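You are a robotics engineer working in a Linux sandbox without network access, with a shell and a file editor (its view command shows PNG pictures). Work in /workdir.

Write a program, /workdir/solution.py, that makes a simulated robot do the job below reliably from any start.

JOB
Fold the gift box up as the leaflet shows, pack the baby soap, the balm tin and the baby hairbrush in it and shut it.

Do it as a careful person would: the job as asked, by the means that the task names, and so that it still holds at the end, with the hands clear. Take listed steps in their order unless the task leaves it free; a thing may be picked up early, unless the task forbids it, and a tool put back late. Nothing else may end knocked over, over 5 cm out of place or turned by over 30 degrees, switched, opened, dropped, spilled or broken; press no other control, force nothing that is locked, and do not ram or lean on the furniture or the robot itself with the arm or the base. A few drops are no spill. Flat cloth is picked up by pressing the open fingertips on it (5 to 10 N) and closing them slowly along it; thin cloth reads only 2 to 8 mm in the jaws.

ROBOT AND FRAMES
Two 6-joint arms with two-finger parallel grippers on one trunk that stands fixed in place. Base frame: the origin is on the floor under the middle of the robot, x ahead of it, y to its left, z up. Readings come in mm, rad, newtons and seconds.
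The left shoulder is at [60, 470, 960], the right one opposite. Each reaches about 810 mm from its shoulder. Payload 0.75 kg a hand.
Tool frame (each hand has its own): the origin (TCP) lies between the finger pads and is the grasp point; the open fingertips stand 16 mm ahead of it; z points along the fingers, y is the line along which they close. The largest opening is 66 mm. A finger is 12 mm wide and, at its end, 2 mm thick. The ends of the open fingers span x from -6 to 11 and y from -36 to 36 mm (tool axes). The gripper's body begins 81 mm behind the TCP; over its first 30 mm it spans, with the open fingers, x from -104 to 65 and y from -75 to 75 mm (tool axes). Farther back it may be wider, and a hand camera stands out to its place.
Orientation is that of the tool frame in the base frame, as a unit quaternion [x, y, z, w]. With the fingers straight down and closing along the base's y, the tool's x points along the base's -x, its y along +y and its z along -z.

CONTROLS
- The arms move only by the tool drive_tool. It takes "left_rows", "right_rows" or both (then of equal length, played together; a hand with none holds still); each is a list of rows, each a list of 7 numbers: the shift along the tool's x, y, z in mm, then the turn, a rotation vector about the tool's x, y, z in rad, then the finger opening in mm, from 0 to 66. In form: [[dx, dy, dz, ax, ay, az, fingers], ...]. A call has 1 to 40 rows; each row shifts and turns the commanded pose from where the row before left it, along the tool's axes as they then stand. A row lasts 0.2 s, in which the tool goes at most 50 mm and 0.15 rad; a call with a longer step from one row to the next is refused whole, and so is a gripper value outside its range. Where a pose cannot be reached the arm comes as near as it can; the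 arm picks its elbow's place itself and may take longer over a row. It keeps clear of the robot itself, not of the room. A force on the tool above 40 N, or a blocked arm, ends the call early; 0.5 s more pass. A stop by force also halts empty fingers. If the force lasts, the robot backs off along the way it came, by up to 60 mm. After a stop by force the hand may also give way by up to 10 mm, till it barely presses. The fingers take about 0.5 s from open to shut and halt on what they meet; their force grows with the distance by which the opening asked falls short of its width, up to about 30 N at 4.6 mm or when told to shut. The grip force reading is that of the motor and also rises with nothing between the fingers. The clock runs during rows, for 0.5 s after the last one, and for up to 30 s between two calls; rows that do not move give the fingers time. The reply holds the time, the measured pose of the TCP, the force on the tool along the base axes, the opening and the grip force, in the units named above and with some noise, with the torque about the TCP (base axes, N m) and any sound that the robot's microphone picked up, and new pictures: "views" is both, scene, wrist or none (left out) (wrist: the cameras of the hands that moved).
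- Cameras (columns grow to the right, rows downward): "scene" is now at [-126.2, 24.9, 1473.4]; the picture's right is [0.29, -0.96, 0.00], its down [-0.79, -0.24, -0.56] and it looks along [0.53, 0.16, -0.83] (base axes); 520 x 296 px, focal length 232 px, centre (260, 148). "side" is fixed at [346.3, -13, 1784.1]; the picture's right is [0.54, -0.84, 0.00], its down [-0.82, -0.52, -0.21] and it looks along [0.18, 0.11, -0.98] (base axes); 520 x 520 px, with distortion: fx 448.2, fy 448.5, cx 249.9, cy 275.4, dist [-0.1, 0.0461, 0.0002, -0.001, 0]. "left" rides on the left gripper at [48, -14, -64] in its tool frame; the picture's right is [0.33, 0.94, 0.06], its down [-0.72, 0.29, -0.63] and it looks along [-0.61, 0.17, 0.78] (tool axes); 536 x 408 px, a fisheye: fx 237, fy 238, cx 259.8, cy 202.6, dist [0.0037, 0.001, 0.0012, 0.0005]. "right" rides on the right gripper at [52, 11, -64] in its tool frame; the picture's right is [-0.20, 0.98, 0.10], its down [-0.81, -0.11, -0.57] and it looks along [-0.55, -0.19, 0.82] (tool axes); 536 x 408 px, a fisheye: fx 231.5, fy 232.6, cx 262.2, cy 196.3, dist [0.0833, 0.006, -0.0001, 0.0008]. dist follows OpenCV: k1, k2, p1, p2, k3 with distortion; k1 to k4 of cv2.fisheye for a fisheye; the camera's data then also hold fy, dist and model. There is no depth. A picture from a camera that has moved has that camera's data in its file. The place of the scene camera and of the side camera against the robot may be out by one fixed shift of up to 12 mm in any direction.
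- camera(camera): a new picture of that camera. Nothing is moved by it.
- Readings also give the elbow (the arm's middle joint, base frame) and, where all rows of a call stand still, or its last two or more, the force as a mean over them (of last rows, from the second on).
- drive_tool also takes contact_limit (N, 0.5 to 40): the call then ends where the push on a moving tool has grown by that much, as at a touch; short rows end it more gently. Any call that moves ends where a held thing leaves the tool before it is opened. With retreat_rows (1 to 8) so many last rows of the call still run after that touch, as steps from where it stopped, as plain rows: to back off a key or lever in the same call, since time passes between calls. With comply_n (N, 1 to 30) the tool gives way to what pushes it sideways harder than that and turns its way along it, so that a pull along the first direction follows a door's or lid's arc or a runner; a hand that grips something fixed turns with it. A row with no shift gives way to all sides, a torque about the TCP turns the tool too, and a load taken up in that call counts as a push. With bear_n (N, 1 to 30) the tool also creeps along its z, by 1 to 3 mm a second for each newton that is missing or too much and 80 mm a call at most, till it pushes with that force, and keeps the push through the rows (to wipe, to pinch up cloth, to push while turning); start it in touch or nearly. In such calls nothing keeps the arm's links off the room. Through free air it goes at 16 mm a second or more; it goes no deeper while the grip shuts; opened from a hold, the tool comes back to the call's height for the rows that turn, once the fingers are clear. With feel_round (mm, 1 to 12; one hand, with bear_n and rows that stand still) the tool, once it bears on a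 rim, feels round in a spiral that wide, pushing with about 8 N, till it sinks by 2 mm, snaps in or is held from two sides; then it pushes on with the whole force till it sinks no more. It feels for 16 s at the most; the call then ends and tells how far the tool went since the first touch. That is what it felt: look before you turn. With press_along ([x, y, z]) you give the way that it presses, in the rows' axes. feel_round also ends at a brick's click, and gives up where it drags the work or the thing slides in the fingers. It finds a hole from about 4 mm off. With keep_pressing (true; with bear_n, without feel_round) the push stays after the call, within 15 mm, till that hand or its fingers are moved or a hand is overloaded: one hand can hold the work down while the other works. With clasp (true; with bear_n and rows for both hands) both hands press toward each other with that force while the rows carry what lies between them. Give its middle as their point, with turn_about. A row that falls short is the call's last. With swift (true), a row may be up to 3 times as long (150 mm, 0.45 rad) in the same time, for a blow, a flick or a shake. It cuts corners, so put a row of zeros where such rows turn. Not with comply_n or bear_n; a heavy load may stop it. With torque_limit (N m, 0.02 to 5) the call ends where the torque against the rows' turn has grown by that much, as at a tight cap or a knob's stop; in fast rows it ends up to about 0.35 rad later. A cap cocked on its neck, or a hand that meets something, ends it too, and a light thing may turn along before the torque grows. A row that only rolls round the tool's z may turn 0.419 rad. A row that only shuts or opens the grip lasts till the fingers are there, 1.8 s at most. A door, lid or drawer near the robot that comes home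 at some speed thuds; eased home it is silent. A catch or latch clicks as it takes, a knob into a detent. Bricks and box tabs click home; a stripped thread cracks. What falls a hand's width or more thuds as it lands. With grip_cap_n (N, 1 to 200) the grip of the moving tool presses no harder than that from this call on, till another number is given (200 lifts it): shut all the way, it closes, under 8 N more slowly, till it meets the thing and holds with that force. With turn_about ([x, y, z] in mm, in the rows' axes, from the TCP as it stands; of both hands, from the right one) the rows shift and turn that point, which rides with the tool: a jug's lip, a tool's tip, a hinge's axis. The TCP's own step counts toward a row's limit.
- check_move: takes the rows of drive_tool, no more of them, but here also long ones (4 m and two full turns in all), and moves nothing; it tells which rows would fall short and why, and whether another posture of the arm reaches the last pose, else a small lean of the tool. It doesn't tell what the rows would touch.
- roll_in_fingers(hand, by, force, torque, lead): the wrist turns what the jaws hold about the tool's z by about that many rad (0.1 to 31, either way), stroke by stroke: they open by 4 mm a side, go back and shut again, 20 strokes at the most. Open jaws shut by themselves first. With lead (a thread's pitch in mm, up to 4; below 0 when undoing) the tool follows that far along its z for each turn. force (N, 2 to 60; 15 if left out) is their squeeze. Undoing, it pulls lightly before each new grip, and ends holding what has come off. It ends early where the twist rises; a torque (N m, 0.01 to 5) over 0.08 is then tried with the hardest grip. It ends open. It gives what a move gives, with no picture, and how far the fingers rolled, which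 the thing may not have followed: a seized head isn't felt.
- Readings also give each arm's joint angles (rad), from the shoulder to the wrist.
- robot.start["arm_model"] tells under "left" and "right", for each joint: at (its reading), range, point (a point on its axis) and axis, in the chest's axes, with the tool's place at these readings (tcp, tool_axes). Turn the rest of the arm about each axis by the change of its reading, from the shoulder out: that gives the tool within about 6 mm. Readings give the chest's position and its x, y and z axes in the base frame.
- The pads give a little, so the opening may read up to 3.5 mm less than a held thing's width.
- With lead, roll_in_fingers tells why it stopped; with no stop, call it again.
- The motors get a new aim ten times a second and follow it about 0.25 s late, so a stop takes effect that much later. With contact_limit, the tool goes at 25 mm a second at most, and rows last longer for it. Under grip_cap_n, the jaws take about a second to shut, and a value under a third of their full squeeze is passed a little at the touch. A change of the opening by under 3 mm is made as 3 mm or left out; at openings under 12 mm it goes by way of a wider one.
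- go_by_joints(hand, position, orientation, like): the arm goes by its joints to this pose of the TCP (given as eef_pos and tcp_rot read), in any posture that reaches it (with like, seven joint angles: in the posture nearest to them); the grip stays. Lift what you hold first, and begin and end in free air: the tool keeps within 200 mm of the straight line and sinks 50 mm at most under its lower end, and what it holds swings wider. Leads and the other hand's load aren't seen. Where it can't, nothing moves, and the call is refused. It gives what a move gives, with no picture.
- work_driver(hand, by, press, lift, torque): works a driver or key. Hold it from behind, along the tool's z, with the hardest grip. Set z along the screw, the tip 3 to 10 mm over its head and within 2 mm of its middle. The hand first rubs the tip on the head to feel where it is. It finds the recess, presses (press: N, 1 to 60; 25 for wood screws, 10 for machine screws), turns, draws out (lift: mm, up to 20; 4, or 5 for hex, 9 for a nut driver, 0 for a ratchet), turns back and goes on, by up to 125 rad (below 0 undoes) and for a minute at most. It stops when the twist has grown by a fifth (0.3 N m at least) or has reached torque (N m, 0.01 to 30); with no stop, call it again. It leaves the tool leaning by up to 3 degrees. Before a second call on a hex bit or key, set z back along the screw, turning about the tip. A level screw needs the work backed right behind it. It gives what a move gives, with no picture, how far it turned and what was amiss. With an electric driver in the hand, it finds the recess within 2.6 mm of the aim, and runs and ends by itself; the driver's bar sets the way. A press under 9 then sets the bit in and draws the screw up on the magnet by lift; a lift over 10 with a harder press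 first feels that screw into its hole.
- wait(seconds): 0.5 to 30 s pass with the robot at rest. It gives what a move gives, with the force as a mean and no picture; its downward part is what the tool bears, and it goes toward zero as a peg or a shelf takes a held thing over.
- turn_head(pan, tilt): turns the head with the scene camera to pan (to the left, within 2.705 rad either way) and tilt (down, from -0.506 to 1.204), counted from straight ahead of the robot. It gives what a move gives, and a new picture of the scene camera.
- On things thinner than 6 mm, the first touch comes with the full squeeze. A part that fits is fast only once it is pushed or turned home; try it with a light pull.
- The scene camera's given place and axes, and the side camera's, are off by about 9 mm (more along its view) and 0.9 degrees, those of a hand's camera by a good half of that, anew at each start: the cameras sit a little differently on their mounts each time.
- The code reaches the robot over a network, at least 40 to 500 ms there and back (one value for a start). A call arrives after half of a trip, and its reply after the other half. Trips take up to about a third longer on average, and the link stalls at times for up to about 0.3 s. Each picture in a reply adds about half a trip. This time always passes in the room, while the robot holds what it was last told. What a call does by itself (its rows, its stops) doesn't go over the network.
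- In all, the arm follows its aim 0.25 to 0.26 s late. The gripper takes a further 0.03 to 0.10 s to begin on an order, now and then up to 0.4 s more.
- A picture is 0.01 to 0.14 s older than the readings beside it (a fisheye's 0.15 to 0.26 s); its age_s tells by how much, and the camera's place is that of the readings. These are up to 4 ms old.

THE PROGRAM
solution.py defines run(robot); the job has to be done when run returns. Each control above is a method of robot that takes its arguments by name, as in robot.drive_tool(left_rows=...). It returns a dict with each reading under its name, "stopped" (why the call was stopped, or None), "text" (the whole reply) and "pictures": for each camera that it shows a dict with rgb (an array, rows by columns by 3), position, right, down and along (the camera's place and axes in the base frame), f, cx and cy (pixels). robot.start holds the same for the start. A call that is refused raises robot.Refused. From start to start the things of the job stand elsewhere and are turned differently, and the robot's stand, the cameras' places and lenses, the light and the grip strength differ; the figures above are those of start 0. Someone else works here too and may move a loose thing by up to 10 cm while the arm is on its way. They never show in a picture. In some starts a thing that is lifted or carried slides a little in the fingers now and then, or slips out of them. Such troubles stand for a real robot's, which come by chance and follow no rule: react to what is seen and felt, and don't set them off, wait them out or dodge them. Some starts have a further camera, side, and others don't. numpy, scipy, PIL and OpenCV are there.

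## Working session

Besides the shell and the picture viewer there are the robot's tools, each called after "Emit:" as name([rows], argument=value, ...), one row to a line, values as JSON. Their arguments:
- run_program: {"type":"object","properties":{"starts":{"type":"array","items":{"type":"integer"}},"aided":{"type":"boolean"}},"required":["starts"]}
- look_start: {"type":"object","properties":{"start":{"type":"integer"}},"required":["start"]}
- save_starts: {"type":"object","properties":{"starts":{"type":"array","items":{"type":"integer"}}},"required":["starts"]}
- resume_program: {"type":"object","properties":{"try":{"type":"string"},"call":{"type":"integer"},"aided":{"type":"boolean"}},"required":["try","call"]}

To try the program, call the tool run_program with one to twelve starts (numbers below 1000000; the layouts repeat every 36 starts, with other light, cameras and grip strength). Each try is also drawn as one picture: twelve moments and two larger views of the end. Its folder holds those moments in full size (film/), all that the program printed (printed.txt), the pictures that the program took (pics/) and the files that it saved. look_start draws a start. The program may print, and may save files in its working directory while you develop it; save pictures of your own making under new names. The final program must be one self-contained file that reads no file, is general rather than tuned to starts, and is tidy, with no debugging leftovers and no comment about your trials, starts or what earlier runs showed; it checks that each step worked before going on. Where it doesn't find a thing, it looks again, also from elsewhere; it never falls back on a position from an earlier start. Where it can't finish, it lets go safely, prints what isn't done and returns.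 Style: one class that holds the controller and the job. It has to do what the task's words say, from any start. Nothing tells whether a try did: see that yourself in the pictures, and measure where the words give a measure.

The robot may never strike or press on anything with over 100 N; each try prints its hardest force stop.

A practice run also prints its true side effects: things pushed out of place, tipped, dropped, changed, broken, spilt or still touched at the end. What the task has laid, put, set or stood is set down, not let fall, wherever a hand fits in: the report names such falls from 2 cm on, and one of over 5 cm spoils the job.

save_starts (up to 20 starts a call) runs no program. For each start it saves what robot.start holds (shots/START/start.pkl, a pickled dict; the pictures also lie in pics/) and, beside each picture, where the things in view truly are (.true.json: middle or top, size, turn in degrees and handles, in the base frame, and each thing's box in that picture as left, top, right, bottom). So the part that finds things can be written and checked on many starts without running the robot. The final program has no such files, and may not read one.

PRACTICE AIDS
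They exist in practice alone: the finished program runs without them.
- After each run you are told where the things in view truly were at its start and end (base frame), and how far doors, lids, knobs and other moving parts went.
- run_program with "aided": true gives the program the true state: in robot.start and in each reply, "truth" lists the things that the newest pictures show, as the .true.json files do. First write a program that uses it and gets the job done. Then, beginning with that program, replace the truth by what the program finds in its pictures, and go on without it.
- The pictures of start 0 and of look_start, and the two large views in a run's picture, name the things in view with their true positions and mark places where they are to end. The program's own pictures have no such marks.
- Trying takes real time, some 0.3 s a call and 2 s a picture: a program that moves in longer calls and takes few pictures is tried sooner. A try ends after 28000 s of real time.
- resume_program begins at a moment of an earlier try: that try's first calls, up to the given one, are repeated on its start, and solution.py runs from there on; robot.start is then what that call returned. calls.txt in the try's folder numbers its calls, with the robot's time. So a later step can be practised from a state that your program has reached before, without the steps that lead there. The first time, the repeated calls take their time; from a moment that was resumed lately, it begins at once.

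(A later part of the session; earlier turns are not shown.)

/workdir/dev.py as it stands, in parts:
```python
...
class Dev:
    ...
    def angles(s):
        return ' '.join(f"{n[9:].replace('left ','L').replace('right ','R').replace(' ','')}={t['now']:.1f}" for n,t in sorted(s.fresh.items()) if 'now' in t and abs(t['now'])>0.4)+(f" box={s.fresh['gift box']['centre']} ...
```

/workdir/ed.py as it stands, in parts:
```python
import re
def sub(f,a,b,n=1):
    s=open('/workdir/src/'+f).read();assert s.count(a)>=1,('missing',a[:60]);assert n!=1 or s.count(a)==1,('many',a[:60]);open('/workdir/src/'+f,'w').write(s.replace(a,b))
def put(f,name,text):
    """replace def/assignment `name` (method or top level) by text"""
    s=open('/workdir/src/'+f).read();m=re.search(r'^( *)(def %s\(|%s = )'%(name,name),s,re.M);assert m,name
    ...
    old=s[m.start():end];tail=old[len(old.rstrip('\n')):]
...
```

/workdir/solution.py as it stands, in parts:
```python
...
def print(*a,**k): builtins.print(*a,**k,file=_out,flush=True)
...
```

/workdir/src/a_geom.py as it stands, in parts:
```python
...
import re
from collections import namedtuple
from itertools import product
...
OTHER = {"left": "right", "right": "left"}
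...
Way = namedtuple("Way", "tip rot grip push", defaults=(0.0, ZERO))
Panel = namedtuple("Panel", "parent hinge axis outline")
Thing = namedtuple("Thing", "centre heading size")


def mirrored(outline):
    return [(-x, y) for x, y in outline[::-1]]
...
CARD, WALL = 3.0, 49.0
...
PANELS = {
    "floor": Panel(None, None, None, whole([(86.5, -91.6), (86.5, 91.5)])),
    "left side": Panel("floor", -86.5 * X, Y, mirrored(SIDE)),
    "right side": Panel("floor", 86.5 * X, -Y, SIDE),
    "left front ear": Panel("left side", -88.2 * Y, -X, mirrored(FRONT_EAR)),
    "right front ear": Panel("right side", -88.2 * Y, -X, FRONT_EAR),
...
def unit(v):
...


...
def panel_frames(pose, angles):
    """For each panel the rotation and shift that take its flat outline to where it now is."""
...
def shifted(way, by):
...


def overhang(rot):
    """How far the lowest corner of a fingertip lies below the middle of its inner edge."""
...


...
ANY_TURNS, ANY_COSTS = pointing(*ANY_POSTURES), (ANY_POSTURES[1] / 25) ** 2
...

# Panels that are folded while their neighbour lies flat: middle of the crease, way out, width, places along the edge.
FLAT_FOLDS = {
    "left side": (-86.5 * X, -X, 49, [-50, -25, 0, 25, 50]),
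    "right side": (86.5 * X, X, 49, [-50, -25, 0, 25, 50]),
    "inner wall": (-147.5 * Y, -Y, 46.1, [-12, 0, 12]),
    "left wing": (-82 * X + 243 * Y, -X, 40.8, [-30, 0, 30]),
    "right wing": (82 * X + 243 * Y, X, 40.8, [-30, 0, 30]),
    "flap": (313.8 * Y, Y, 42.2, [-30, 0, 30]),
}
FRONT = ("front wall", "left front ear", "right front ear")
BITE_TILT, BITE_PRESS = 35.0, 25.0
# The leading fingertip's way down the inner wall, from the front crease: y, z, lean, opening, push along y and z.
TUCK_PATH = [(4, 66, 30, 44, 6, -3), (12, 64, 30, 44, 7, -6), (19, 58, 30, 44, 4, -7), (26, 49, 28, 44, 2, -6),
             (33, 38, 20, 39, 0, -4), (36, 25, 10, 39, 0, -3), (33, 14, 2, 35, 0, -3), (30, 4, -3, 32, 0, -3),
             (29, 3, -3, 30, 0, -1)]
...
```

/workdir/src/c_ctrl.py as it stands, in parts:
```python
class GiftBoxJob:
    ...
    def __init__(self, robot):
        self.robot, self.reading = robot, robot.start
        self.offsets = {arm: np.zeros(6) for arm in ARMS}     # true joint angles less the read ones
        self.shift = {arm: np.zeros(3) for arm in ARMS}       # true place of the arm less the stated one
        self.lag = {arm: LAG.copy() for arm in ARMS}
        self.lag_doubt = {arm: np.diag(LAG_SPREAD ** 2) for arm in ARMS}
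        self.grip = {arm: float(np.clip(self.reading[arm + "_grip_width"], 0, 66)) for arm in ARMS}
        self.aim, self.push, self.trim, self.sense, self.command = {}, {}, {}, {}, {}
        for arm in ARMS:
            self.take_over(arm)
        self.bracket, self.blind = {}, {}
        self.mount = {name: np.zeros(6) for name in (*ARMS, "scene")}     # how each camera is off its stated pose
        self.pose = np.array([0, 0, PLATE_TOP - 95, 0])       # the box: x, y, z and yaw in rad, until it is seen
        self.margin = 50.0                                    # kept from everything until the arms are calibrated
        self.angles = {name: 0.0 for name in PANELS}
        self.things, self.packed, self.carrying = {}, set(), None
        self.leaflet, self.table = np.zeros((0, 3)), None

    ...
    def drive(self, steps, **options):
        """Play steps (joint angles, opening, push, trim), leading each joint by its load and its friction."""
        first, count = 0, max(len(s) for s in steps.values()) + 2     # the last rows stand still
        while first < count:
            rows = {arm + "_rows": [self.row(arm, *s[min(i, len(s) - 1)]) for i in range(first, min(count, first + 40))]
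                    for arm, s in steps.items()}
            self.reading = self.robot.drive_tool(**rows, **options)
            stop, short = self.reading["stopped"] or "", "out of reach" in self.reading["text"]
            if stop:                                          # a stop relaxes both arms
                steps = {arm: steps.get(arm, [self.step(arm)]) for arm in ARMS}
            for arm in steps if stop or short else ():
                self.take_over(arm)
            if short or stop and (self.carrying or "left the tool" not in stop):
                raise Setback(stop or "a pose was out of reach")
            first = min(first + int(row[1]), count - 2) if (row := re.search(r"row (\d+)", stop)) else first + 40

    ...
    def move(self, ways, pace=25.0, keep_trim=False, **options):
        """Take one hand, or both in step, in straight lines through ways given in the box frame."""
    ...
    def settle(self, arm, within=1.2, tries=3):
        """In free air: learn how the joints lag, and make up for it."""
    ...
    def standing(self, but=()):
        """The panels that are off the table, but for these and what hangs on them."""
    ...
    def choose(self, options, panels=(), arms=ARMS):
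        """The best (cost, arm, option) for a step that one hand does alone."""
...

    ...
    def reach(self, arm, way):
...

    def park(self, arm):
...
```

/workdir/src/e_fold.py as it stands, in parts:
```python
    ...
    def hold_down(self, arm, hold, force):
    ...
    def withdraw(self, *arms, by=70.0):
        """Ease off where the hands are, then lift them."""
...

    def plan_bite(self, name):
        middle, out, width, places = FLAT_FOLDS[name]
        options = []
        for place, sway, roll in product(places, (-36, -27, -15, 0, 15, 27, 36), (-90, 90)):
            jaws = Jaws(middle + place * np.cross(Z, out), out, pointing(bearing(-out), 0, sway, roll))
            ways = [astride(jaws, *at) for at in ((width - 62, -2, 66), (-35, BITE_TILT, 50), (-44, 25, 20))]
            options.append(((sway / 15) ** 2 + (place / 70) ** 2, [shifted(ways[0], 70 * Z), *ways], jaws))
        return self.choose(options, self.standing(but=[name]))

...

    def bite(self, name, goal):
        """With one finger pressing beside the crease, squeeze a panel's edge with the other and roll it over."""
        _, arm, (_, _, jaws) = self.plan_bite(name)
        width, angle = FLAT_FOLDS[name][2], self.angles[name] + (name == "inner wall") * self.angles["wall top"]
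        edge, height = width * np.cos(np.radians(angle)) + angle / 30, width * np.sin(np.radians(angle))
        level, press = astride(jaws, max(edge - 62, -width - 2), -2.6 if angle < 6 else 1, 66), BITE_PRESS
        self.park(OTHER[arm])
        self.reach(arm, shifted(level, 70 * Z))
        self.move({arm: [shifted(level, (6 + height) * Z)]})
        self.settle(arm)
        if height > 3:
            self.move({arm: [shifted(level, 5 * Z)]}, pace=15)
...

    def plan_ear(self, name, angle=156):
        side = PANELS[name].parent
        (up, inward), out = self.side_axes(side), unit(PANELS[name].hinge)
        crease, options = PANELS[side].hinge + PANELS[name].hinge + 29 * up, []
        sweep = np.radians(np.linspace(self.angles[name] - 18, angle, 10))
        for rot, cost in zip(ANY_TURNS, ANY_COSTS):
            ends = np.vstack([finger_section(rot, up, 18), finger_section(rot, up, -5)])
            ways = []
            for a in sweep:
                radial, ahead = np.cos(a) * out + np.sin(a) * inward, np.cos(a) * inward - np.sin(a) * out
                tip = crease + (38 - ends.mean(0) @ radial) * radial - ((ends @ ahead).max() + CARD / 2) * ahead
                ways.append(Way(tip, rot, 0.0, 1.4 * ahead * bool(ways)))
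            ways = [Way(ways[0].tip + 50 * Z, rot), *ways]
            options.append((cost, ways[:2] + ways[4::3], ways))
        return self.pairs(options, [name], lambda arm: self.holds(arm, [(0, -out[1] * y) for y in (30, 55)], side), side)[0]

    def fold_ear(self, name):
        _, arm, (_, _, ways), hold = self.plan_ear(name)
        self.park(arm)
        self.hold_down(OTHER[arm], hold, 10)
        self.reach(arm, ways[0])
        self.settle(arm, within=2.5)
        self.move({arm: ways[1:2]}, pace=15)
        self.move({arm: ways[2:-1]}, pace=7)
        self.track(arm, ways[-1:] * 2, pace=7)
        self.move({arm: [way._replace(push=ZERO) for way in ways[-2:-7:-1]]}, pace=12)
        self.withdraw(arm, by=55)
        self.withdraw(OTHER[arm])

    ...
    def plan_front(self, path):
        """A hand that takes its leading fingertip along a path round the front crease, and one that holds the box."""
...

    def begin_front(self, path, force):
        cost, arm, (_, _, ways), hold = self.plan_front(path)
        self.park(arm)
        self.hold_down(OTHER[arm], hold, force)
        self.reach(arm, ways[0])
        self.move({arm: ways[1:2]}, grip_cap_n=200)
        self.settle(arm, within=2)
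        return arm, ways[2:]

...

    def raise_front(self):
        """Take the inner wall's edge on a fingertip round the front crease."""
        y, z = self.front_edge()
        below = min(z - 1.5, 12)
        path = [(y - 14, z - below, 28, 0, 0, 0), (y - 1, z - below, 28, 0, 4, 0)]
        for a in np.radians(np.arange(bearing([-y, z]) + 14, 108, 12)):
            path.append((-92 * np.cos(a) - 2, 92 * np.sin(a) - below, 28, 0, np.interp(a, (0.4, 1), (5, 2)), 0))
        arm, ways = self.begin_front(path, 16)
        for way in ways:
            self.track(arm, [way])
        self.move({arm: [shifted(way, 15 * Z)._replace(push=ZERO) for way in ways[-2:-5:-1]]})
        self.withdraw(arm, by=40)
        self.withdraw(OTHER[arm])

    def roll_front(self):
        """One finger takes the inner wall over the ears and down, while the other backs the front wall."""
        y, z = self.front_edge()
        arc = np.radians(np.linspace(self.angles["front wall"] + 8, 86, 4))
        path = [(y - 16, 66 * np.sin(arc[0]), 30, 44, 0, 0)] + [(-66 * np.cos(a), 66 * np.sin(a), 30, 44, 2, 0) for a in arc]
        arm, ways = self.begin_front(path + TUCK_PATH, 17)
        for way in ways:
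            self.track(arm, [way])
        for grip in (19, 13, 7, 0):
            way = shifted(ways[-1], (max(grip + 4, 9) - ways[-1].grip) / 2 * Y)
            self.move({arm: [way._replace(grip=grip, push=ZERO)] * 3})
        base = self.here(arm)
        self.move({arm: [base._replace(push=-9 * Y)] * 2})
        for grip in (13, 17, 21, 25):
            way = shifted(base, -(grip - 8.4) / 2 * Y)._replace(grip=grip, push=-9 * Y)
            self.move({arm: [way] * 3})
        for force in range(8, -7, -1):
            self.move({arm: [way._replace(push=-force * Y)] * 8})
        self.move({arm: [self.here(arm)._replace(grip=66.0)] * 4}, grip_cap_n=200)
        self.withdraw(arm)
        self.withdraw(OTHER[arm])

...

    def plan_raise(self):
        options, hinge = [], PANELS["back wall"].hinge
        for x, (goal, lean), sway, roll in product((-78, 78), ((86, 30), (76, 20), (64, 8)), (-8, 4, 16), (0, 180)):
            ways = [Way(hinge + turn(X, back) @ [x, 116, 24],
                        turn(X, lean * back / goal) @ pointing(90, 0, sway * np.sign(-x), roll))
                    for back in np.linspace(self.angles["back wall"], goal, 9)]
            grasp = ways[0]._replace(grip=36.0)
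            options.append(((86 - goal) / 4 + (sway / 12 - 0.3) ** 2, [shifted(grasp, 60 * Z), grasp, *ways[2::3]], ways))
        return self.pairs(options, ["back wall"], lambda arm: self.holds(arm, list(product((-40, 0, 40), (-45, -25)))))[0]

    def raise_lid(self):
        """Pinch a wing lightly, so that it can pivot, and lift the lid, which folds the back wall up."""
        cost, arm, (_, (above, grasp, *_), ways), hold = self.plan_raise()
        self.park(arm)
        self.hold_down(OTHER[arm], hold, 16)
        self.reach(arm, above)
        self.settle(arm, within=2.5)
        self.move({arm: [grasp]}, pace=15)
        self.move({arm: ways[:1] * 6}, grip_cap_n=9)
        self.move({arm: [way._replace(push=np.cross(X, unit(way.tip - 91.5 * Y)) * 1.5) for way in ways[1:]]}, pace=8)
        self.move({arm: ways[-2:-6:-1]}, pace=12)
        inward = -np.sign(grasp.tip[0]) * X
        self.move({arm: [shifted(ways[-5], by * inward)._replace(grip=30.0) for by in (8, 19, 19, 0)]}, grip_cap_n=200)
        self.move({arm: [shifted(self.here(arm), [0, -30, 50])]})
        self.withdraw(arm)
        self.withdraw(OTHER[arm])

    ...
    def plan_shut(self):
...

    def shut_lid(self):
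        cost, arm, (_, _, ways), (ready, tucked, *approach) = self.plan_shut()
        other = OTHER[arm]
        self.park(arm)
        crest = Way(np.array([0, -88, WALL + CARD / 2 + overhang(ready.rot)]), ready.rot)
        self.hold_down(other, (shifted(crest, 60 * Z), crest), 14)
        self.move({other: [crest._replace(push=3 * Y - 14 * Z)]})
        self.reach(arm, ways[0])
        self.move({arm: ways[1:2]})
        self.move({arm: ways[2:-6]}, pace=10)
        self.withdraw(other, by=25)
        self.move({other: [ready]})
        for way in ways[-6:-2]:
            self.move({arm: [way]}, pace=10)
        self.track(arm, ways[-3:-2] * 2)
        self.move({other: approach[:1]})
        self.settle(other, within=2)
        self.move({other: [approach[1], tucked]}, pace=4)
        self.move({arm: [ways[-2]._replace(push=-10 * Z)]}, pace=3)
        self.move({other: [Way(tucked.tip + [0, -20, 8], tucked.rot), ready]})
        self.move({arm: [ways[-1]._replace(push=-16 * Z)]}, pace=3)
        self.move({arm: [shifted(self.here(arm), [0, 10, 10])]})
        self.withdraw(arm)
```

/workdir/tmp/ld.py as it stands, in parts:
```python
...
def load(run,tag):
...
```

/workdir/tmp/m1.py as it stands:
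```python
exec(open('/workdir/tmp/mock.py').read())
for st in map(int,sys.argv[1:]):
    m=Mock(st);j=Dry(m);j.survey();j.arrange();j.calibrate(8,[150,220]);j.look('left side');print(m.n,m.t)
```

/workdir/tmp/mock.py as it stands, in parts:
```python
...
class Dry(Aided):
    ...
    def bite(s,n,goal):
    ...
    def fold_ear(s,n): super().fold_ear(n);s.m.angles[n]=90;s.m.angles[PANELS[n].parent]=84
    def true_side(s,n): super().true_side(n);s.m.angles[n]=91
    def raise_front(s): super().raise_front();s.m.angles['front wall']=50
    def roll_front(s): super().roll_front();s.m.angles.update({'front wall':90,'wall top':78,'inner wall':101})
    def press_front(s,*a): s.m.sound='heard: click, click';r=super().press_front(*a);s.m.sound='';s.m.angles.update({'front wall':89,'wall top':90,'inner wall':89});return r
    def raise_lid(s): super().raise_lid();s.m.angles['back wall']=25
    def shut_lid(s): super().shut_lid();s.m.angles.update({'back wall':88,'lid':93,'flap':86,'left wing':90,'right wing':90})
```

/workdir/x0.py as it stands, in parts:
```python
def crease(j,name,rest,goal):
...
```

View /workdir/runs/093_start6/film.png

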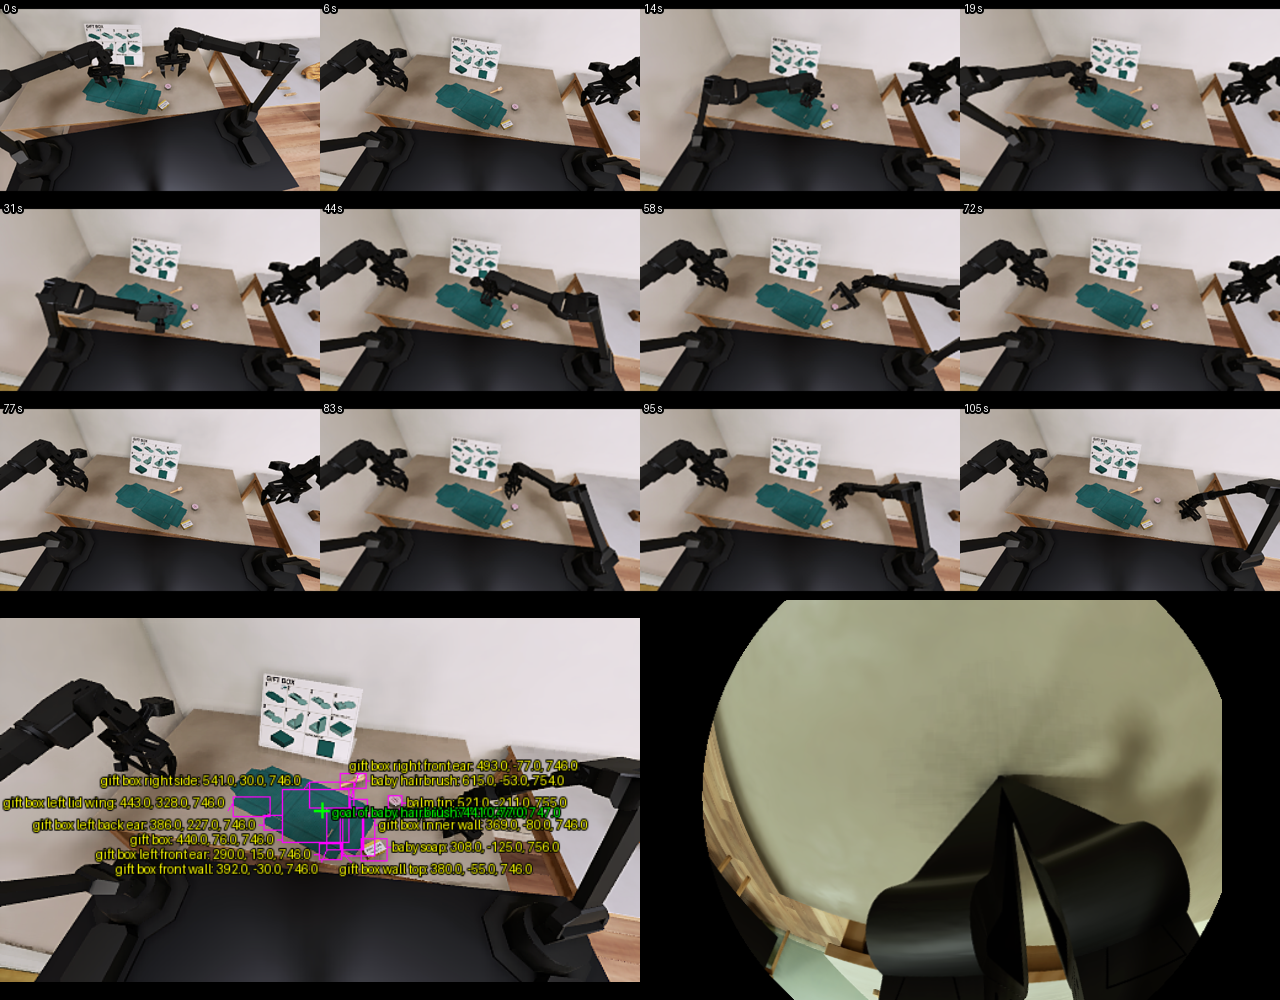

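```bash
cd /workdir && for r in 062 072 081 082 086 088 089 090; do echo "== $r"; grep -v '^  ' runs/$r*/out.txt | cut -c1-200 | tail -22; done; ls runs/090*
```

```text
== 062
#122 right side Rbackear=-32 Rfrontear=-32 Rside=93 box(-3,2,0,-0,t0)
#133 t35 w55 h-10.2 g11 r:m(1,-3,-2) F(-6,-6,28) Lside=45 
#137 left side Lside=20 box(3,3,0,-1,t0)
#148 t35 w51 h-12.3 g7 l:m(-0,1,-1) F(-4,2,23) Lside=64 
#152 left side Lside=32 
#164 t35 w22 h-4.5 g0 l:m(-1,0,-1) F(0,0,24) Lside=93 box(4,0,0,-0,t0)
#168 left side Lside=51 box(4,0,0,-0,t0)
#180 t18 w21 h-25.7 g4 l:m(-0,3,1) F(0,2,30) Lside=134 
#184 left side Lside=77 box(4,-2,0,-0,t0)
#195 t18 w21 h-42.6 g7 l:m(2,0,7) F(0,2,35) Lbackear=-32 Lfrontear=-32 Lside=150 
#199 left side Lbackear=-16 Lfrontear=-16 Lside=88 box(2,-1,0,-0,t0)
#212 t18 w20 h-46.5 g4 l:m(4,1,2) F(2,-1,27) Lbackear=-76 Lfrontear=-76 Lside=162 
#216 left side Lbackear=-39 Lfrontear=-39 Lside=94 
2.346331981057973 right [ 0.23  0.39 -0.89] [69.22 35.    1.9 ] [ 0.16 -0.2  -0.97]
#226 ear r:m(2,2,0) F(-1,-1,0) l:m(-0,2,-0) F(-1,2,10) Rfrontear=150 Rside=84 box(2,-0,0,0,t0)
#231 right front ear Rfrontear=84 Rside=84 box(2,-0,0,0,t0)
4.454717543575095 right [ 0.  0. -1.] [-66.62  65.     4.37] [-0.12 -0.62 -0.77]
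#242 ear r:m(-19,17,-1) F(-2,-3,0) l:m(7,4,2) F(1,2,9) Lfrontear=5 box(22,21,0,14,t0)
#247 left front ear Lfrontear=5 box(22,21,0,14,t0)
j.look(n)
ValueError: not enough values to unpack (expected 4, got 1)

== 072
#60 raise r:m(-3,2,-1) F(-1,-3,1) l:m(2,4,0) F(1,1,16) frontwall=63 innerwall=34 walltop=9 box(4,3,0,1,t0)
#63 raise r:m(-1,2,-1) F(-1,-5,1) l:m(2,4,0) F(0,1,16) frontwall=79 innerwall=31 walltop=8 box(4,3,0,1,t0)
#66 raise r:m(-2,0,0) F(-3,-4,2) l:m(2,4,0) F(1,1,16) frontwall=91 innerwall=31 Lfrontear=94 Rfrontear=94 walltop=8 box(4,3,0,1,t0)
#71 raised frontwall=48 innerwall=21 box(4,4,0,1,t0)
#79 trued l:m(2,-1,2) F(-0,0,7) Lside=92 box(-8,-0,0,0,t0)
#82 left side Lside=92 box(-8,-0,0,0,t0)
#88 trued l:m(-5,-3,1) F(-3,0,6) Rbackear=93 Rside=92 box(6,0,0,0,t0)
#91 right side Rside=92 box(6,0,0,0,t0)
4.312512761058702 right [ -35.   -174.19  107.8 ] [ 0.    0.5  -0.87] [25.  55.   1.5] [ 0.  0. -1.]
#101 roll 30 r:m(-2,3,3) F(-2,-1,1) l:m(-2,2,0) F(0,-0,22) frontwall=59 
#104 roll 30 r:m(-1,-0,-1) F(-2,-3,1) l:m(-2,2,0) F(-1,1,20) frontwall=64 
#107 roll 30 r:m(0,-0,1) F(-2,-3,2) l:m(-2,2,0) F(0,0,21) frontwall=74 
#110 roll 30 r:m(1,-0,-1) F(-3,-2,2) l:m(-2,2,0) F(-0,1,21) frontwall=83 
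#113 roll 29 r:m(-4,4,-1) F(-2,-6,2) l:m(-2,2,0) F(0,1,21) frontwall=91 innerwall=29 walltop=8 
#116 roll 34 r:m(-4,1,-2) F(-3,-9,6) l:m(-2,2,0) F(1,1,20) frontwall=91 innerwall=38 walltop=17 
#119 roll 37 r:m(-4,-1,-2) F(-3,-4,7) l:m(-1,2,0) F(-1,1,21) frontwall=91 innerwall=39 walltop=36 
#122 roll 34 r:m(-2,0,-1) F(-4,-2,5) l:m(-1,2,0) F(0,0,22) frontwall=91 innerwall=38 walltop=61 
#125 roll 28 r:m(3,-0,-1) F(-3,-0,6) l:m(-1,2,0) F(-1,1,22) frontwall=88 innerwall=38 walltop=84 
#128 roll 22 r:m(3,1,3) F(-4,-1,6) l:m(-1,2,0) F(-0,-0,20) frontwall=88 innerwall=45 walltop=91 
n.py", line 365, in move
<run_path>.Setback: stopped in row 4 (right hand): the held thing left the tool; the commanded pose is now the measured one

== 081
#33 pinch 8.6 r:m(-0,1,-2) F(5,6,0) l:m(-1,2,-0) F(-1,1,20) frontwall=90 innerwall=110 walltop=71 
#37 open 14.0 r:m(-1,-3,-1) F(3,11,-1) l:m(-2,0,0) F(-0,-2,16) frontwall=90 innerwall=104 walltop=76 box(-0,-2,0,0,t0)
#40 open 18.4 r:m(-1,-4,-1) F(4,12,-1) l:m(-2,0,0) F(1,-1,17) frontwall=90 innerwall=103 walltop=77 box(-0,-3,0,0,t0)
#43 open 22.4 r:m(-1,-4,-0) F(3,10,-0) l:m(-2,-1,0) F(1,-2,18) frontwall=90 innerwall=103 walltop=77 box(-0,-3,0,0,t0)
#46 open 26.5 r:m(-1,-4,-1) F(2,9,1) l:m(-2,-1,0) F(1,-2,18) frontwall=90 innerwall=103 walltop=78 box(-0,-3,0,0,t0)
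#49 push 8 r:m(-1,-4,-1) F(2,8,0) l:m(-2,-1,0) F(0,-2,18) frontwall=90 innerwall=103 walltop=78 box(-0,-3,0,0,t0)
#52 push 7 r:m(-1,-4,-0) F(2,10,-1) l:m(-2,-1,0) F(1,-3,18) frontwall=90 innerwall=103 walltop=78 box(-0,-3,0,0,t0)
#55 push 6 r:m(-1,-4,-1) F(0,6,-1) l:m(-2,-1,0) F(-0,-2,18) frontwall=90 innerwall=103 walltop=78 box(-0,-3,0,0,t0)
#58 push 5 r:m(-1,-4,-0) F(0,4,-4) l:m(-2,-1,0) F(2,-3,18) frontwall=90 innerwall=103 walltop=78 box(-0,-3,0,0,t0)
#61 push 4 r:m(-1,-4,-0) F(1,5,-1) l:m(-2,-1,0) F(0,-2,15) frontwall=90 innerwall=103 walltop=78 box(-0,-4,0,0,t0)
#64 push 3 r:m(-0,-3,1) F(-1,-0,-3) l:m(-2,-1,0) F(0,-1,16) frontwall=90 innerwall=103 walltop=78 box(-0,-4,0,0,t0)
#67 push 2 r:m(1,-2,1) F(2,2,-1) l:m(-2,-1,0) F(1,-1,17) frontwall=90 innerwall=101 walltop=78 box(-0,-4,0,0,t0)
#70 push 1 r:m(0,-3,-1) F(4,4,-0) l:m(-2,-1,0) F(-0,-0,16) frontwall=90 innerwall=101 walltop=78 box(-0,-4,0,0,t0)
#73 push 0 r:m(0,-3,-1) F(1,1,-1) l:m(-2,-1,0) F(-1,-0,17) frontwall=90 innerwall=101 walltop=78 box(-0,-4,0,0,t0)
#76 push -1 r:m(-3,1,-1) F(0,0,-2) l:m(-2,-1,0) F(-0,-0,17) frontwall=90 innerwall=101 walltop=78 box(-0,-4,0,0,t0)
#79 push -2 r:m(-4,3,-0) F(3,2,-1) l:m(-2,-1,0) F(-1,0,17) frontwall=90 innerwall=101 walltop=78 box(-0,-4,0,0,t0)
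#82 push -3 r:m(-6,5,0) F(-1,-1,-2) l:m(-2,-1,0) F(-0,-0,18) frontwall=90 innerwall=101 walltop=78 box(-0,-4,0,0,t0)
#85 push -4 r:m(-8,8,1) F(0,1,-1) l:m(-2,-1,0) F(-1,-0,16) frontwall=90 innerwall=101 walltop=78 box(-0,-4,0,0,t0)
#88 push -5 r:m(-10,12,2) F(2,2,-1) l:m(-2,-1,0) F(-1,-0,18) frontwall=90 innerwall=101 walltop=78 box(-0,-4,0,0,t0)
#91 push -6 r:m(-11,13,2) F(-0,1,-0) l:m(-2,-1,0) F(-1,-0,18) frontwall=90 innerwall=101 walltop=78 box(-0,-4,0,0,t0)
#96 rolled frontwall=90 innerwall=101 walltop=78 box(-0,-4,0,0,t0)
#98 end r:m(0,-0,-2) F(0,1,-2) 
== 082
#7 press r:m(-3,-0,-2) F(-1,-0,10) innerwall=98 walltop=81 
#10 press r:m(-2,-0,-2) F(1,1,13) innerwall=98 walltop=82 
#13 press r:m(-2,-1,-2) F(0,-0,16) innerwall=93 walltop=86 
#16 press r:m(-3,-1,-2) F(1,1,20) innerwall=89 walltop=90 
#19 press r:m(-2,-0,-3) F(1,2,29) innerwall=89 walltop=90 
#22 pressed innerwall=89 walltop=90 
#24 end r:m(-0,-1,-0) F(-0,1,-1) 
== 086
#219 swing l:m(2,2,3) F(-1,1,-2) r:m(-2,-0,-1) F(1,-1,14) backwall=6 flap=18 
#222 swing l:m(1,1,3) F(-0,-0,-2) r:m(-2,-0,-1) F(2,-2,14) backwall=6 flap=18 
#225 swing l:m(1,1,3) F(1,0,-1) r:m(-2,-0,-1) F(3,-1,13) backwall=6 
#228 swing l:m(2,1,3) F(-0,1,-2) r:m(-2,-0,-1) F(2,-1,14) backwall=6 
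#231 swing l:m(2,-0,-0) F(-2,2,0) r:m(-2,-0,-1) F(2,-0,13) backwall=6 
#234 swing l:m(3,-0,2) F(-2,2,-0) r:m(-2,-0,-1) F(2,-1,13) backwall=6 
#237 swing l:m(3,-1,1) F(-2,2,1) r:m(-2,-0,-1) F(2,-1,13) backwall=6 
#240 swing l:m(2,-1,1) F(-2,2,-0) r:m(-2,-0,-1) F(3,-0,13) backwall=6 
#247 raised flap=18 
brush 13.957569053592456 right [ 0.36 -0.38 -0.85] [42.87  7.47  8.72]
15.9
15.4 [ 0.12 -2.39  1.41]
#263 brush backwall=6 
tin 7.109523827439408 right [ 0.16 -0.06 -0.98] [-28.45  40.9    2.84]
44.8
44.8 [-0.01 -0.08  0.11]
#276 tin 
soap 10.616979074116975 right [ 0.2  -0.14 -0.97] [-29.25 -35.76   8.75]
47.5
47.2 [-3.15 -3.   -2.27]
#288 soap 
#291 packed 
== 088
4.092426102972705 left [-78.    96.28 118.36] [-0.07  0.34 -0.94] [-40.   -25.     2.67] [-0.2   0.16 -0.97]
#13 lifted l:m(-1,3,-0) F(-3,5,-3) r:m(-1,-2,-1) F(0,-0,15) backwall=73 Lbackear=88 Lwing=93 Lside=89 Rbackear=89 
#22 raised backwall=25 Lwing=93 Lside=89 
brush 13.957569053592554 right [ 0.36 -0.38 -0.85] [42.87  7.47  8.72]
15.9
15.7 [3.31 3.   3.91]
#37 brush 
tin 7.420428834937033 right [-0.32  0.13 -0.94] [-30.    43.4    3.66]
44.8
44.8 [ 1.24 -0.13  0.88]
#52 tin 
Traceback (most recent call last):
ValueError: not enough values to unpack (expected 4, got 1)

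== 089
#14 soap 
#19 packed 
0.2560003412764925 left [  0.   362.04 136.1 ] [ 0.   -0.62 -0.79] [  0.   -80.91  55.82] [ 0.    0.37 -0.93]
#26 swing l:m(-1,1,1) F(-2,1,0) 
#30 swing l:m(2,1,4) F(0,-1,-2) backwall=40 lid=2 
#34 swing l:m(2,-0,4) F(-0,0,-2) backwall=54 lid=4 box(-0,-2,0,0,t0)
#38 swing l:m(2,1,1) F(-3,1,-0) backwall=68 Lbackear=88 lid=7 box(-0,-3,0,0,t0)
#42 swing l:m(2,-0,-0) F(-2,2,-1) backwall=82 Lbackear=89 lid=8 Rbackear=89 box(-0,-4,0,0,t0)
#46 swing l:m(3,-1,1) F(-3,2,1) backwall=90 Lbackear=90 lid=8 Rbackear=90 box(-0,-4,0,0,t0)
#50 swing l:m(2,1,1) F(-2,2,1) backwall=90 Lbackear=90 lid=8 Rbackear=90 box(-0,-26,0,-1,t0)
#54 swing l:m(3,1,2) F(-2,3,1) backwall=88 Lbackear=90 lid=7 Rbackear=90 box(-1,-43,0,-1,t0)
#58 swing l:m(3,1,3) F(1,0,1) backwall=90 Lbackear=90 lid=7 Rbackear=90 box(-1,-43,0,-1,t0)
#62 swing l:m(3,1,1) F(1,0,2) backwall=90 Lbackear=90 lid=6 Rbackear=90 box(-1,-43,0,-1,t0)
#66 swing l:m(3,2,1) F(-2,2,1) backwall=79 Lbackear=89 lid=5 box(-2,-71,0,-1,t0)
#70 swing l:m(3,3,1) F(-2,2,1) backwall=80 Lbackear=89 lid=5 box(-2,-71,0,-1,t0)
#75 held l:m(2,1,-1) F(-2,2,0) backwall=81 Lbackear=89 lid=5 Rbackear=89 box(-2,-71,0,-1,t0)
#80 tucked r:m(-8,10,4) F(-2,-2,1) l:m(1,1,-1) F(-1,2,-0) backwall=81 Lbackear=89 lid=5 Rbackear=89 box(-2,-71,0,-1,t0)
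#84 entered l:m(-1,7,-9) F(1,0,-0) r:m(-8,10,4) F(-2,-2,1) backwall=80 Lbackear=89 lid=5 box(-2,-71,0,-1,t0)
#89 pressed l:m(-3,11,-17) F(0,1,-0) backwall=79 Lbackear=89 lid=5 box(-2,-71,0,-1,t0)
#95 shut backwall=77 Lbackear=89 lid=5 box(-2,-72,0,-1,t0)
#100 later 
{'floor': 0.0, 'left side': 89.2, 'right side': 91.4, 'left front ear': 89.6, 'right front ear': 89.6, 'left back ear': 88.6, 'right back ear': 89.1, 'front wall': 89.4, 'wall top': 90.4, 'inner wall'
== 090
0.2560003440348401 left [  0.   362.04 136.1 ] [ 0.   -0.62 -0.79] [  0.   -79.31  55.82] [ 0.    0.37 -0.93]
#11 swing l:m(2,1,-1) F(-1,2,2) r:m(-2,-2,-3) F(-0,-2,10) backwall=90 Lbackear=90 lid=37 Rbackear=90 
#17 swing l:m(3,-2,1) F(1,1,3) backwall=90 Lbackear=90 lid=45 Rbackear=90 
#21 swing l:m(2,-1,2) F(1,-0,3) backwall=90 Lbackear=90 lid=52 Rbackear=90 
#25 swing l:m(2,2,-0) F(-2,3,3) backwall=90 Lbackear=90 lid=61 Rbackear=90 
#29 swing l:m(2,2,-1) F(-2,2,2) backwall=90 Lbackear=90 lid=69 Rbackear=90 box(1,-2,0,-0,t0)
#34 held l:m(3,2,-1) F(-2,4,3) backwall=90 Lbackear=90 lid=70 Rbackear=90 box(1,-2,0,-0,t0)
#39 tucked r:m(1,-2,-1) F(-1,-4,-2) l:m(3,1,-0) F(-3,6,7) backwall=90 Lbackear=90 lid=69 flap=105 Rbackear=90 box(2,-3,0,-0,t0)
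#43 entered l:m(4,3,3) F(-4,5,12) r:m(-1,-1,-3) F(-2,-5,-2) backwall=87 Lbackear=89 lid=83 flap=112 Rbackear=90 box(2,-4,0,-0,t0)
#48 pressed l:m(1,3,-2) F(-2,2,15) backwall=89 Lbackear=90 lid=93 Rbackear=90 box(-0,-4,0,-1,t0)
#54 shut backwall=88 Lbackear=89 lid=95 flap=85 Rbackear=90 box(-2,0,0,-1,t0)
#59 later 
{'floor': 0.0, 'left side': 89.6, 'right side': 91.4, 'left front ear': 89.6, 'right front ear': 89.6, 'left back ear': 89.4, 'right back ear': 89.5, 'front wall': 89.4, 'wall top': 90.0, 'inner wall'
calls.txt
film
film.png
log.pkl
out.txt
pics
printed.txt
solution.py
```

```bash
cd /workdir && python3 - <<'E'
from ed import *
f='e_fold.py'
sub(f,'''    def bite(self, name, goal):
        """With one finger pressing beside the crease, squeeze a panel's edge with the other and roll it over."""
        _, arm, (_, _, jaws) = self.plan_bite(name)
''','''    def bite(self, plan, name):
        """With one finger pressing beside the crease, squeeze a panel's edge with the other and roll it over."""
        (_, arm, (_, _, jaws)), goal = plan, FLAT_FOLDS[name].overbend
''')
sub(f,"middle, out, width, places = FLAT_FOLDS[name]","middle, out, width, places, _ = FLAT_FOLDS[name]")
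sub(f,"FLAT_FOLDS[name][2]","FLAT_FOLDS[name].width")
sub(f,'''    def fold_ear(self, name):
        _, arm, (_, _, ways), hold = self.plan_ear(name)
''','''    def fold_ear(self, plan, _):
        """Sweep an ear far round, while the other hand holds the floor down and props the side wall."""
        _, arm, (_, _, ways), hold = plan
''')
sub(f,"def plan_ear(self, name, angle=156):","def plan_ear(self, name):")
sub(f,"self.angles[name] - 18, angle, 10)","self.angles[name] - 18, EAR_OVERBEND, 10)")
put(f,'true_side','''
    def plan_press(self, spots, moving):
        """A hand that comes down with shut fingers across an edge that runs along x, at one of these spots."""
        options = [(cost, [Way(spot + (overhang(rot) + height) * Z, rot) for height in (45, 0)], None)
                   for spot in spots for rot, cost in zip(ANY_TURNS, ANY_COSTS)
                   if abs(rot[1, 0]) > 0.85 and abs(rot[2, 0]) < 0.1]
        return self.choose(options, self.standing(but=moving))

    def plan_true(self, side):
        frames, spots = panel_frames(np.zeros(4), self.angles), []
        for ear in EARS[side]:
            rot, shift = frames[ear]
            edge = shift + rot @ (133.6 * unit(PANELS[side].hinge) + 120 * unit(PANELS[ear].hinge))
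            spots.append(np.r_[edge[:2], 45.5])
        return self.plan_press(spots, [side])

    def true_side(self, plan, _):
        """Set a side wall upright by pressing one of its ears down to the floor."""
        _, arm, (_, (above, down), _) = plan
        self.park(OTHER[arm])
        self.reach(arm, above)
        self.move({arm: [shifted(down, 13 * Z)]})
        self.settle(arm)
        self.move({arm: [down._replace(push=-2 * Z)]}, pace=3)
        self.withdraw(arm)
''')
sub(f,'''    def begin_front(self, path, force):
        cost, arm, (_, _, ways), hold = self.plan_front(path)
''','''    def begin_front(self, plan, force):
        _, arm, (_, _, ways), hold = plan
''')
sub(f,'''    def raise_front(self):
        """Take the inner wall's edge on a fingertip round the front crease."""
''','''    def plan_rise(self):
''')
sub(f,'''        arm, ways = self.begin_front(path, 16)
''','''        return self.plan_front(path)

    def raise_front(self, plan):
        """Take the inner wall's edge on a fingertip round the front crease."""
        arm, ways = self.begin_front(plan, 16)
''')
sub(f,'''    def roll_front(self):
        """One finger takes the inner wall over the ears and down, while the other backs the front wall."""
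''','''    def plan_roll(self):
''')
sub(f,'''        arm, ways = self.begin_front(path + TUCK_PATH, 17)
''','''        return self.plan_front(path + TUCK_PATH)

    def roll_front(self, plan):
        """One finger takes the inner wall over the ears and down, while the other backs the front wall."""
        arm, ways = self.begin_front(plan, 17)
''')
put(f,'press_front','''
    def plan_crest(self, x):
        return self.plan_press([np.array([x, -86, WALL + CARD])], FRONT)

    def press_crest(self, plan, _):
        """Press the rolled wall's crest, so that its tabs go into their slots."""
        _, arm, (_, (above, down), _) = plan
        self.park(OTHER[arm])
        self.hold_down(arm, (above, down), 5)
        for force in (5, 12, 19, 26, 31):
            self.move({arm: [down._replace(push=-force * Z)]})
        self.withdraw(arm)
''')
sub(f,"def plan_raise(self):","def plan_lift(self):")
sub(f,"def raise_lid(self):","def lift_lid(self, plan):")
sub(f,"cost, arm, (_, (above, grasp, *_), ways), hold = self.plan_raise()","_, arm, (_, (above, grasp, *_), ways), hold = plan")
sub(f,'''    def shut_lid(self):
        cost, arm, (_, _, ways), (ready, tucked, *approach) = self.plan_shut()
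''','''    def shut_lid(self, plan):
        """One hand swings the lid over; the other holds the box, and then guides the flap in."""
        _, arm, (_, _, ways), (ready, tucked, *approach) = plan
''')
f='a_geom.py'
sub(f,"# Panels that are folded while their neighbour lies flat: middle of the crease, way out, width, places along the edge.\n",
'''# Panels that are folded while their neighbour lies flat: middle of the crease, way out, width, places along the edge,
# and how far they have to be bent to stay as they should when they spring back.
Fold = namedtuple("Fold", "middle out width places overbend")
''')
put(f,'FLAT_FOLDS','''
FLAT_FOLDS = {
    "left side": Fold(-86.5 * X, -X, 49, [-50, -25, 0, 25, 50], 153),
    "right side": Fold(86.5 * X, X, 49, [-50, -25, 0, 25, 50], 153),
    "inner wall": Fold(-147.5 * Y, -Y, 46.1, [-12, 0, 12], 100),
    "left wing": Fold(-82 * X + 243 * Y, -X, 40.8, [-30, 0, 30], 172),
    "right wing": Fold(82 * X + 243 * Y, X, 40.8, [-30, 0, 30], 172),
    "flap": Fold(313.8 * Y, Y, 42.2, [-30, 0, 30], 100),
}
EARS = {f"{hand} side": (f"{hand} front ear", f"{hand} back ear") for hand in ("right", "left")}
EAR_OVERBEND = 156.0
''')
sub(f,'Thing = namedtuple("Thing", "centre heading size")\n','''Thing = namedtuple("Thing", "centre heading size")
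# A step of the job: its name, its planning and its doing, what both are told, and the hinges that it may move.
Step = namedtuple("Step", "title plan act details moved")
''')
sub(f,"from collections import namedtuple","from collections import Counter, namedtuple")
f='c_ctrl.py'
sub(f,'''            if stop:                                          # a stop''','''            self.clicks += sum(heard.count("click") for heard in re.findall(r"heard:.*", self.reading["text"]))
            if stop:                                          # a stop''')
sub(f,"        self.things, self.packed,","        self.clicks = 0                                       # of tabs, since the front wall was last seen open\n        self.things, self.packed,")
E
grep -h "heard" -r runs/082*/calls.txt runs/082*/out.txt | head -3; python3 - <<'E'
import pickle,glob
for d in sorted(glob.glob('/workdir/runs/08[1-9]*')+glob.glob('/workdir/runs/09[03]*')):
    try: L=pickle.load(open(d+'/log.pkl','rb'))
    except Exception as e: continue
    for i,e in enumerate(L):
        for l in e['r'].get('text','').split('\n'):
            if 'heard' in l: print(d[-12:],i,l[:100])
E
grep -n "bite(\|crease(" runs/072*/solution.py runs/06[2-5]*/solution.py runs/086*/solution.py | grep -v "def " | cut -c1-170
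```

```text
   ! 4 heard: click, click
/082_start32 4 heard: click, click
runs/072_start32/solution.py:564:        arm, (_, _, jaws) = self.plan_bite(name)
runs/072_start32/solution.py:858:        try: j.bite(name,goal)
runs/062_start32/solution.py:563:        arm, (_, _, jaws) = self.plan_bite(name)
runs/062_start32/solution.py:823:        try: j.bite(name,goal)
runs/062_start32/solution.py:833:        for n in('right side','left side'): crease(j,n,92,167)
runs/062_start32/solution.py:836:        crease(j,'inner wall',10,147)
runs/063_start32/solution.py:565:        arm, (_, _, jaws) = self.plan_bite(name)
runs/063_start32/solution.py:825:        try: j.bite(name,goal)
runs/063_start32/solution.py:836:        crease(j,'inner wall',10,147)
runs/064_start32/solution.py:565:        arm, (_, _, jaws) = self.plan_bite(name)
runs/064_start32/solution.py:825:        try: j.bite(name,goal)
runs/064_start32/solution.py:834:        crease(j,'inner wall',10,147)
runs/065_start32/solution.py:565:        arm, (_, _, jaws) = self.plan_bite(name)
runs/065_start32/solution.py:825:        try: j.bite(name,goal)
runs/086_start32/solution.py:568:        arm, (_, _, jaws) = self.plan_bite(name)
runs/086_start32/solution.py:1018:        try: j.bite(name,goal)
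runs/086_start32/solution.py:1027:        for n in ('left wing','right wing'): crease(j,n,93,172)
runs/086_start32/solution.py:1028:        crease(j,'flap',42,100)
```

```bash
cd /workdir && sed -n '865,890p' runs/072*/solution.py; head -c 2600 runs/072*/out.txt; head -c 1500 runs/062*/out.txt
```

```text
    j=Aided(robot,resume=('063','ajar'))
    try:
        for n in('left front ear','right front ear'): j.fold_ear(n);j.look(n)
        j.raise_front();j.look('raised')
        for n in('left side','right side'): j.true_side(n);j.look(n)
        j.roll_front();j.look('rolled')
    except Exception as e:
        import traceback;print(traceback.format_exc()[-400:])
    finally: j.save()
#11 ear r:m(0,3,1) F(-1,-2,1) l:m(1,2,1) F(0,0,8) Lfrontear=154 
#16 left front ear Lfrontear=90 
#27 ear r:m(2,1,2) F(-2,-2,0) l:m(1,-1,0) F(3,-3,10) Rfrontear=155 Rside=79 
#32 right front ear Rfrontear=90 Rside=79 
1.2009151925595354 right [ -35.   -207.25   62.23] [ 0.    0.47 -0.88] [ 0.   10.    2.67] [-0.21 -0.16 -0.97]
#42 raise r:m(-1,-1,-2) F(-5,-8,3) l:m(-1,2,-0) F(2,-0,16) innerwall=14 
#45 raise r:m(4,3,7) F(-3,-7,1) l:m(2,4,0) F(0,1,14) innerwall=39 walltop=12 box(4,3,0,1,t0)
#48 raise r:m(4,1,2) F(1,-3,-1) l:m(2,4,0) F(-1,1,17) frontwall=8 innerwall=39 walltop=12 box(4,3,0,1,t0)
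#51 raise r:m(3,-2,-1) F(2,-2,-2) l:m(2,4,0) F(1,0,16) frontwall=17 innerwall=39 walltop=12 box(4,3,0,1,t0)
#54 raise r:m(3,-3,0) F(2,-3,-2) l:m(2,4,0) F(-1,1,16) frontwall=27 innerwall=41 walltop=12 box(4,3,0,1,t0)
#57 raise r:m(-2,0,-3) F(-2,-5,2) l:m(2,4,0) F(0,1,17) frontwall=45 innerwall=39 walltop=12 box(4,3,0,1,t0)
#60 raise r:m(-3,2,-1) F(-1,-3,1) l:m(2,4,0) F(1,1,16) frontwall=63 innerwall=34 walltop=9 box(4,3,0,1,t0)
#63 raise r:m(-1,2,-1) F(-1,-5,1) l:m(2,4,0) F(0,1,16) frontwall=79 innerwall=31 walltop=8 box(4,3,0,1,t0)
#66 raise r:m(-2,0,0) F(-3,-4,2) l:m(2,4,0) F(1,1,16) frontwall=91 innerwall=31 Lfrontear=94 Rfrontear=94 walltop=8 box(4,3,0,1,t0)
#71 raised frontwall=48 innerwall=21 box(4,4,0,1,t0)
#79 trued l:m(2,-1,2) F(-0,0,7) Lside=92 box(-8,-0,0,0,t0)
#82 left side Lside=92 box(-8,-0,0,0,t0)
#88 trued l:m(-5,-3,1) F(-3,0,6) Rbackear=93 Rside=92 box(6,0,0,0,t0)
#91 right side Rside=92 box(6,0,0,0,t0)
4.312512761058702 right [ -35.   -174.19  107.8 ] [ 0.    0.5  -0.87] [25.  55.   1.5] [ 0.  0. -1.]
#101 roll 30 r:m(-2,3,3) F(-2,-1,1) l:m(-2,2,0) F(0,-0,22) frontwall=59 
#104 roll 30 r:m(-1,-0,-1) F(-2,-3,1) l:m(-2,2,0) F(-1,1,20) frontwall=64 
#107 roll 30 r:m(0,-0,1) F(-2,-3,2) l:m(-2,2,0) F(0,0,21) frontwall=74 
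#110 roll 30 r:m(1,-0,-1) F(-3,-2,2) l:m(-2,2,0) F(-0,1,21) frontwall=83 
#113 roll 29 r:m(-4,4,-1) F(-2,-6,2) l:m(-2,2,0) F(0,1,21) frontwall=91 innerwall=29 walltop=8 
#116 roll 34 r:m(-4,1,-2) F(-3,-9,6) l:m(-2,2,0) F(1,1,20) frontwall=91 innerwall=38 walltop=17 
#119 roll 37 r:m(-4,-1,-2) F(-3,-4,7) l:m(-1,2,0) F(-1,1,21) frontwall=91 innerwall=39 walltop=36 
#122 roll 34 r:m(-2,0,-1) F(-4,-2,5) l:m(-1,2,0) F(0,0,22) frontwall=91 innerwall=38 walltop=61 
#125 roll 28 r:m(3,-0,-1) F(-3,-0,6) l:m(-1,2,0) F(-1,1,22) frontwall=88 innerwall=38 walltop=84 
#128 roll 22 r:m(3,1,3) F(-4,-1,6) l:m(-1,2,0) F(-0,-0,20) frontwall=88 innerwall=45 walltop=91 
n.py", line 365, in move
    self.drive(steps, **options)
    ~~~~~~~~~~^^^^^^^^^^^^^^^#2 0 
#14 t35 w50 h-9.9 g7 l:m(-0,4,-1) F(1,1,31) Rside=41 box(-3,1,0,1,t0)
#18 right side Rside=18 box(-5,1,0,1,t0)
#29 t35 w51 h-11.8 g7 l:m(1,2,-1) F(6,-5,18) Rside=60 
#33 right side Rside=29 box(-3,1,0,-0,t0)
#42 t35 w45 h-15.4 g0 l:m(-0,4,-0) F(-1,0,26) Rside=74 box(-2,1,0,1,t0)
#46 right side Rside=38 box(-4,2,0,-0,t0)
#56 t35 w19 h-24.5 g0 l:m(0,0,1) F(6,-4,20) Rside=123 
#60 right side Rside=68 box(-5,3,0,-0,t0)
#73 t18 w20 h-40.1 g5 l:m(-1,0,6) F(1,0,23) Rbackear=-20 Rfrontear=-20 Rside=145 
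#77 right side Rbackear=-7 Rfrontear=-7 Rside=85 box(-3,2,0,-0,t0)
#88 t18 w21 h-43.7 g5 l:m(1,3,6) F(1,-0,25) Rbackear=-28 Rfrontear=-27 Rside=148 box(-2,0,0,1,t0)
#92 right side Rbackear=-10 Rfrontear=-10 Rside=87 box(-3,1,0,-0,t0)
#104 t18 w21 h-44.4 g5 l:m(2,0,6) F(-1,3,25) Rbackear=-36 Rfrontear=-35 Rside=150 
#108 right side Rbackear=-16 Rfrontear=-15 Rside=89 box(-2,-0,0,-0,t0)
#118 t18 w20 h-47.7 g3 l:m(-2,3,5) F(-4,5,26) Rbackear=-55 Rfrontear=-55 Rside=156 box(-3,3,0,1,t0)
#122 right side Rbackear=-32 Rfrontear=-32 Rside=93 box(-3,2,0,-0,t0)
#133 t35 w55 h-10.2 g11 r:m(1,-3,-2) F(-6,-6,28) Lside=45 
#137 left side Lside=20 box(3,3,0,-1,t0)
#148 t35 w51 h-12.3 g7 l:m(-0,1,-1) F(-4,2,23) Lside=64 
#152 left side Lside=32 
#164 t35 w22 h-4.5 g0 l:m(-1,0,-1) F(0,0,24) Lside=93 box(4,0,0,-0,t0)
#168 left side Lside=51 box(4,0,0,-0,t0)
#180 t18 w21 h-25.7 g4 l:m(-0,3,1) F(0,2,30) Lside=134 
#184 left side Lside=77 box(4,-2,0,-0,t0)
#195 t18 w21 h-42.6 g7 l:m(2,0,7) F(0,2,35)
```

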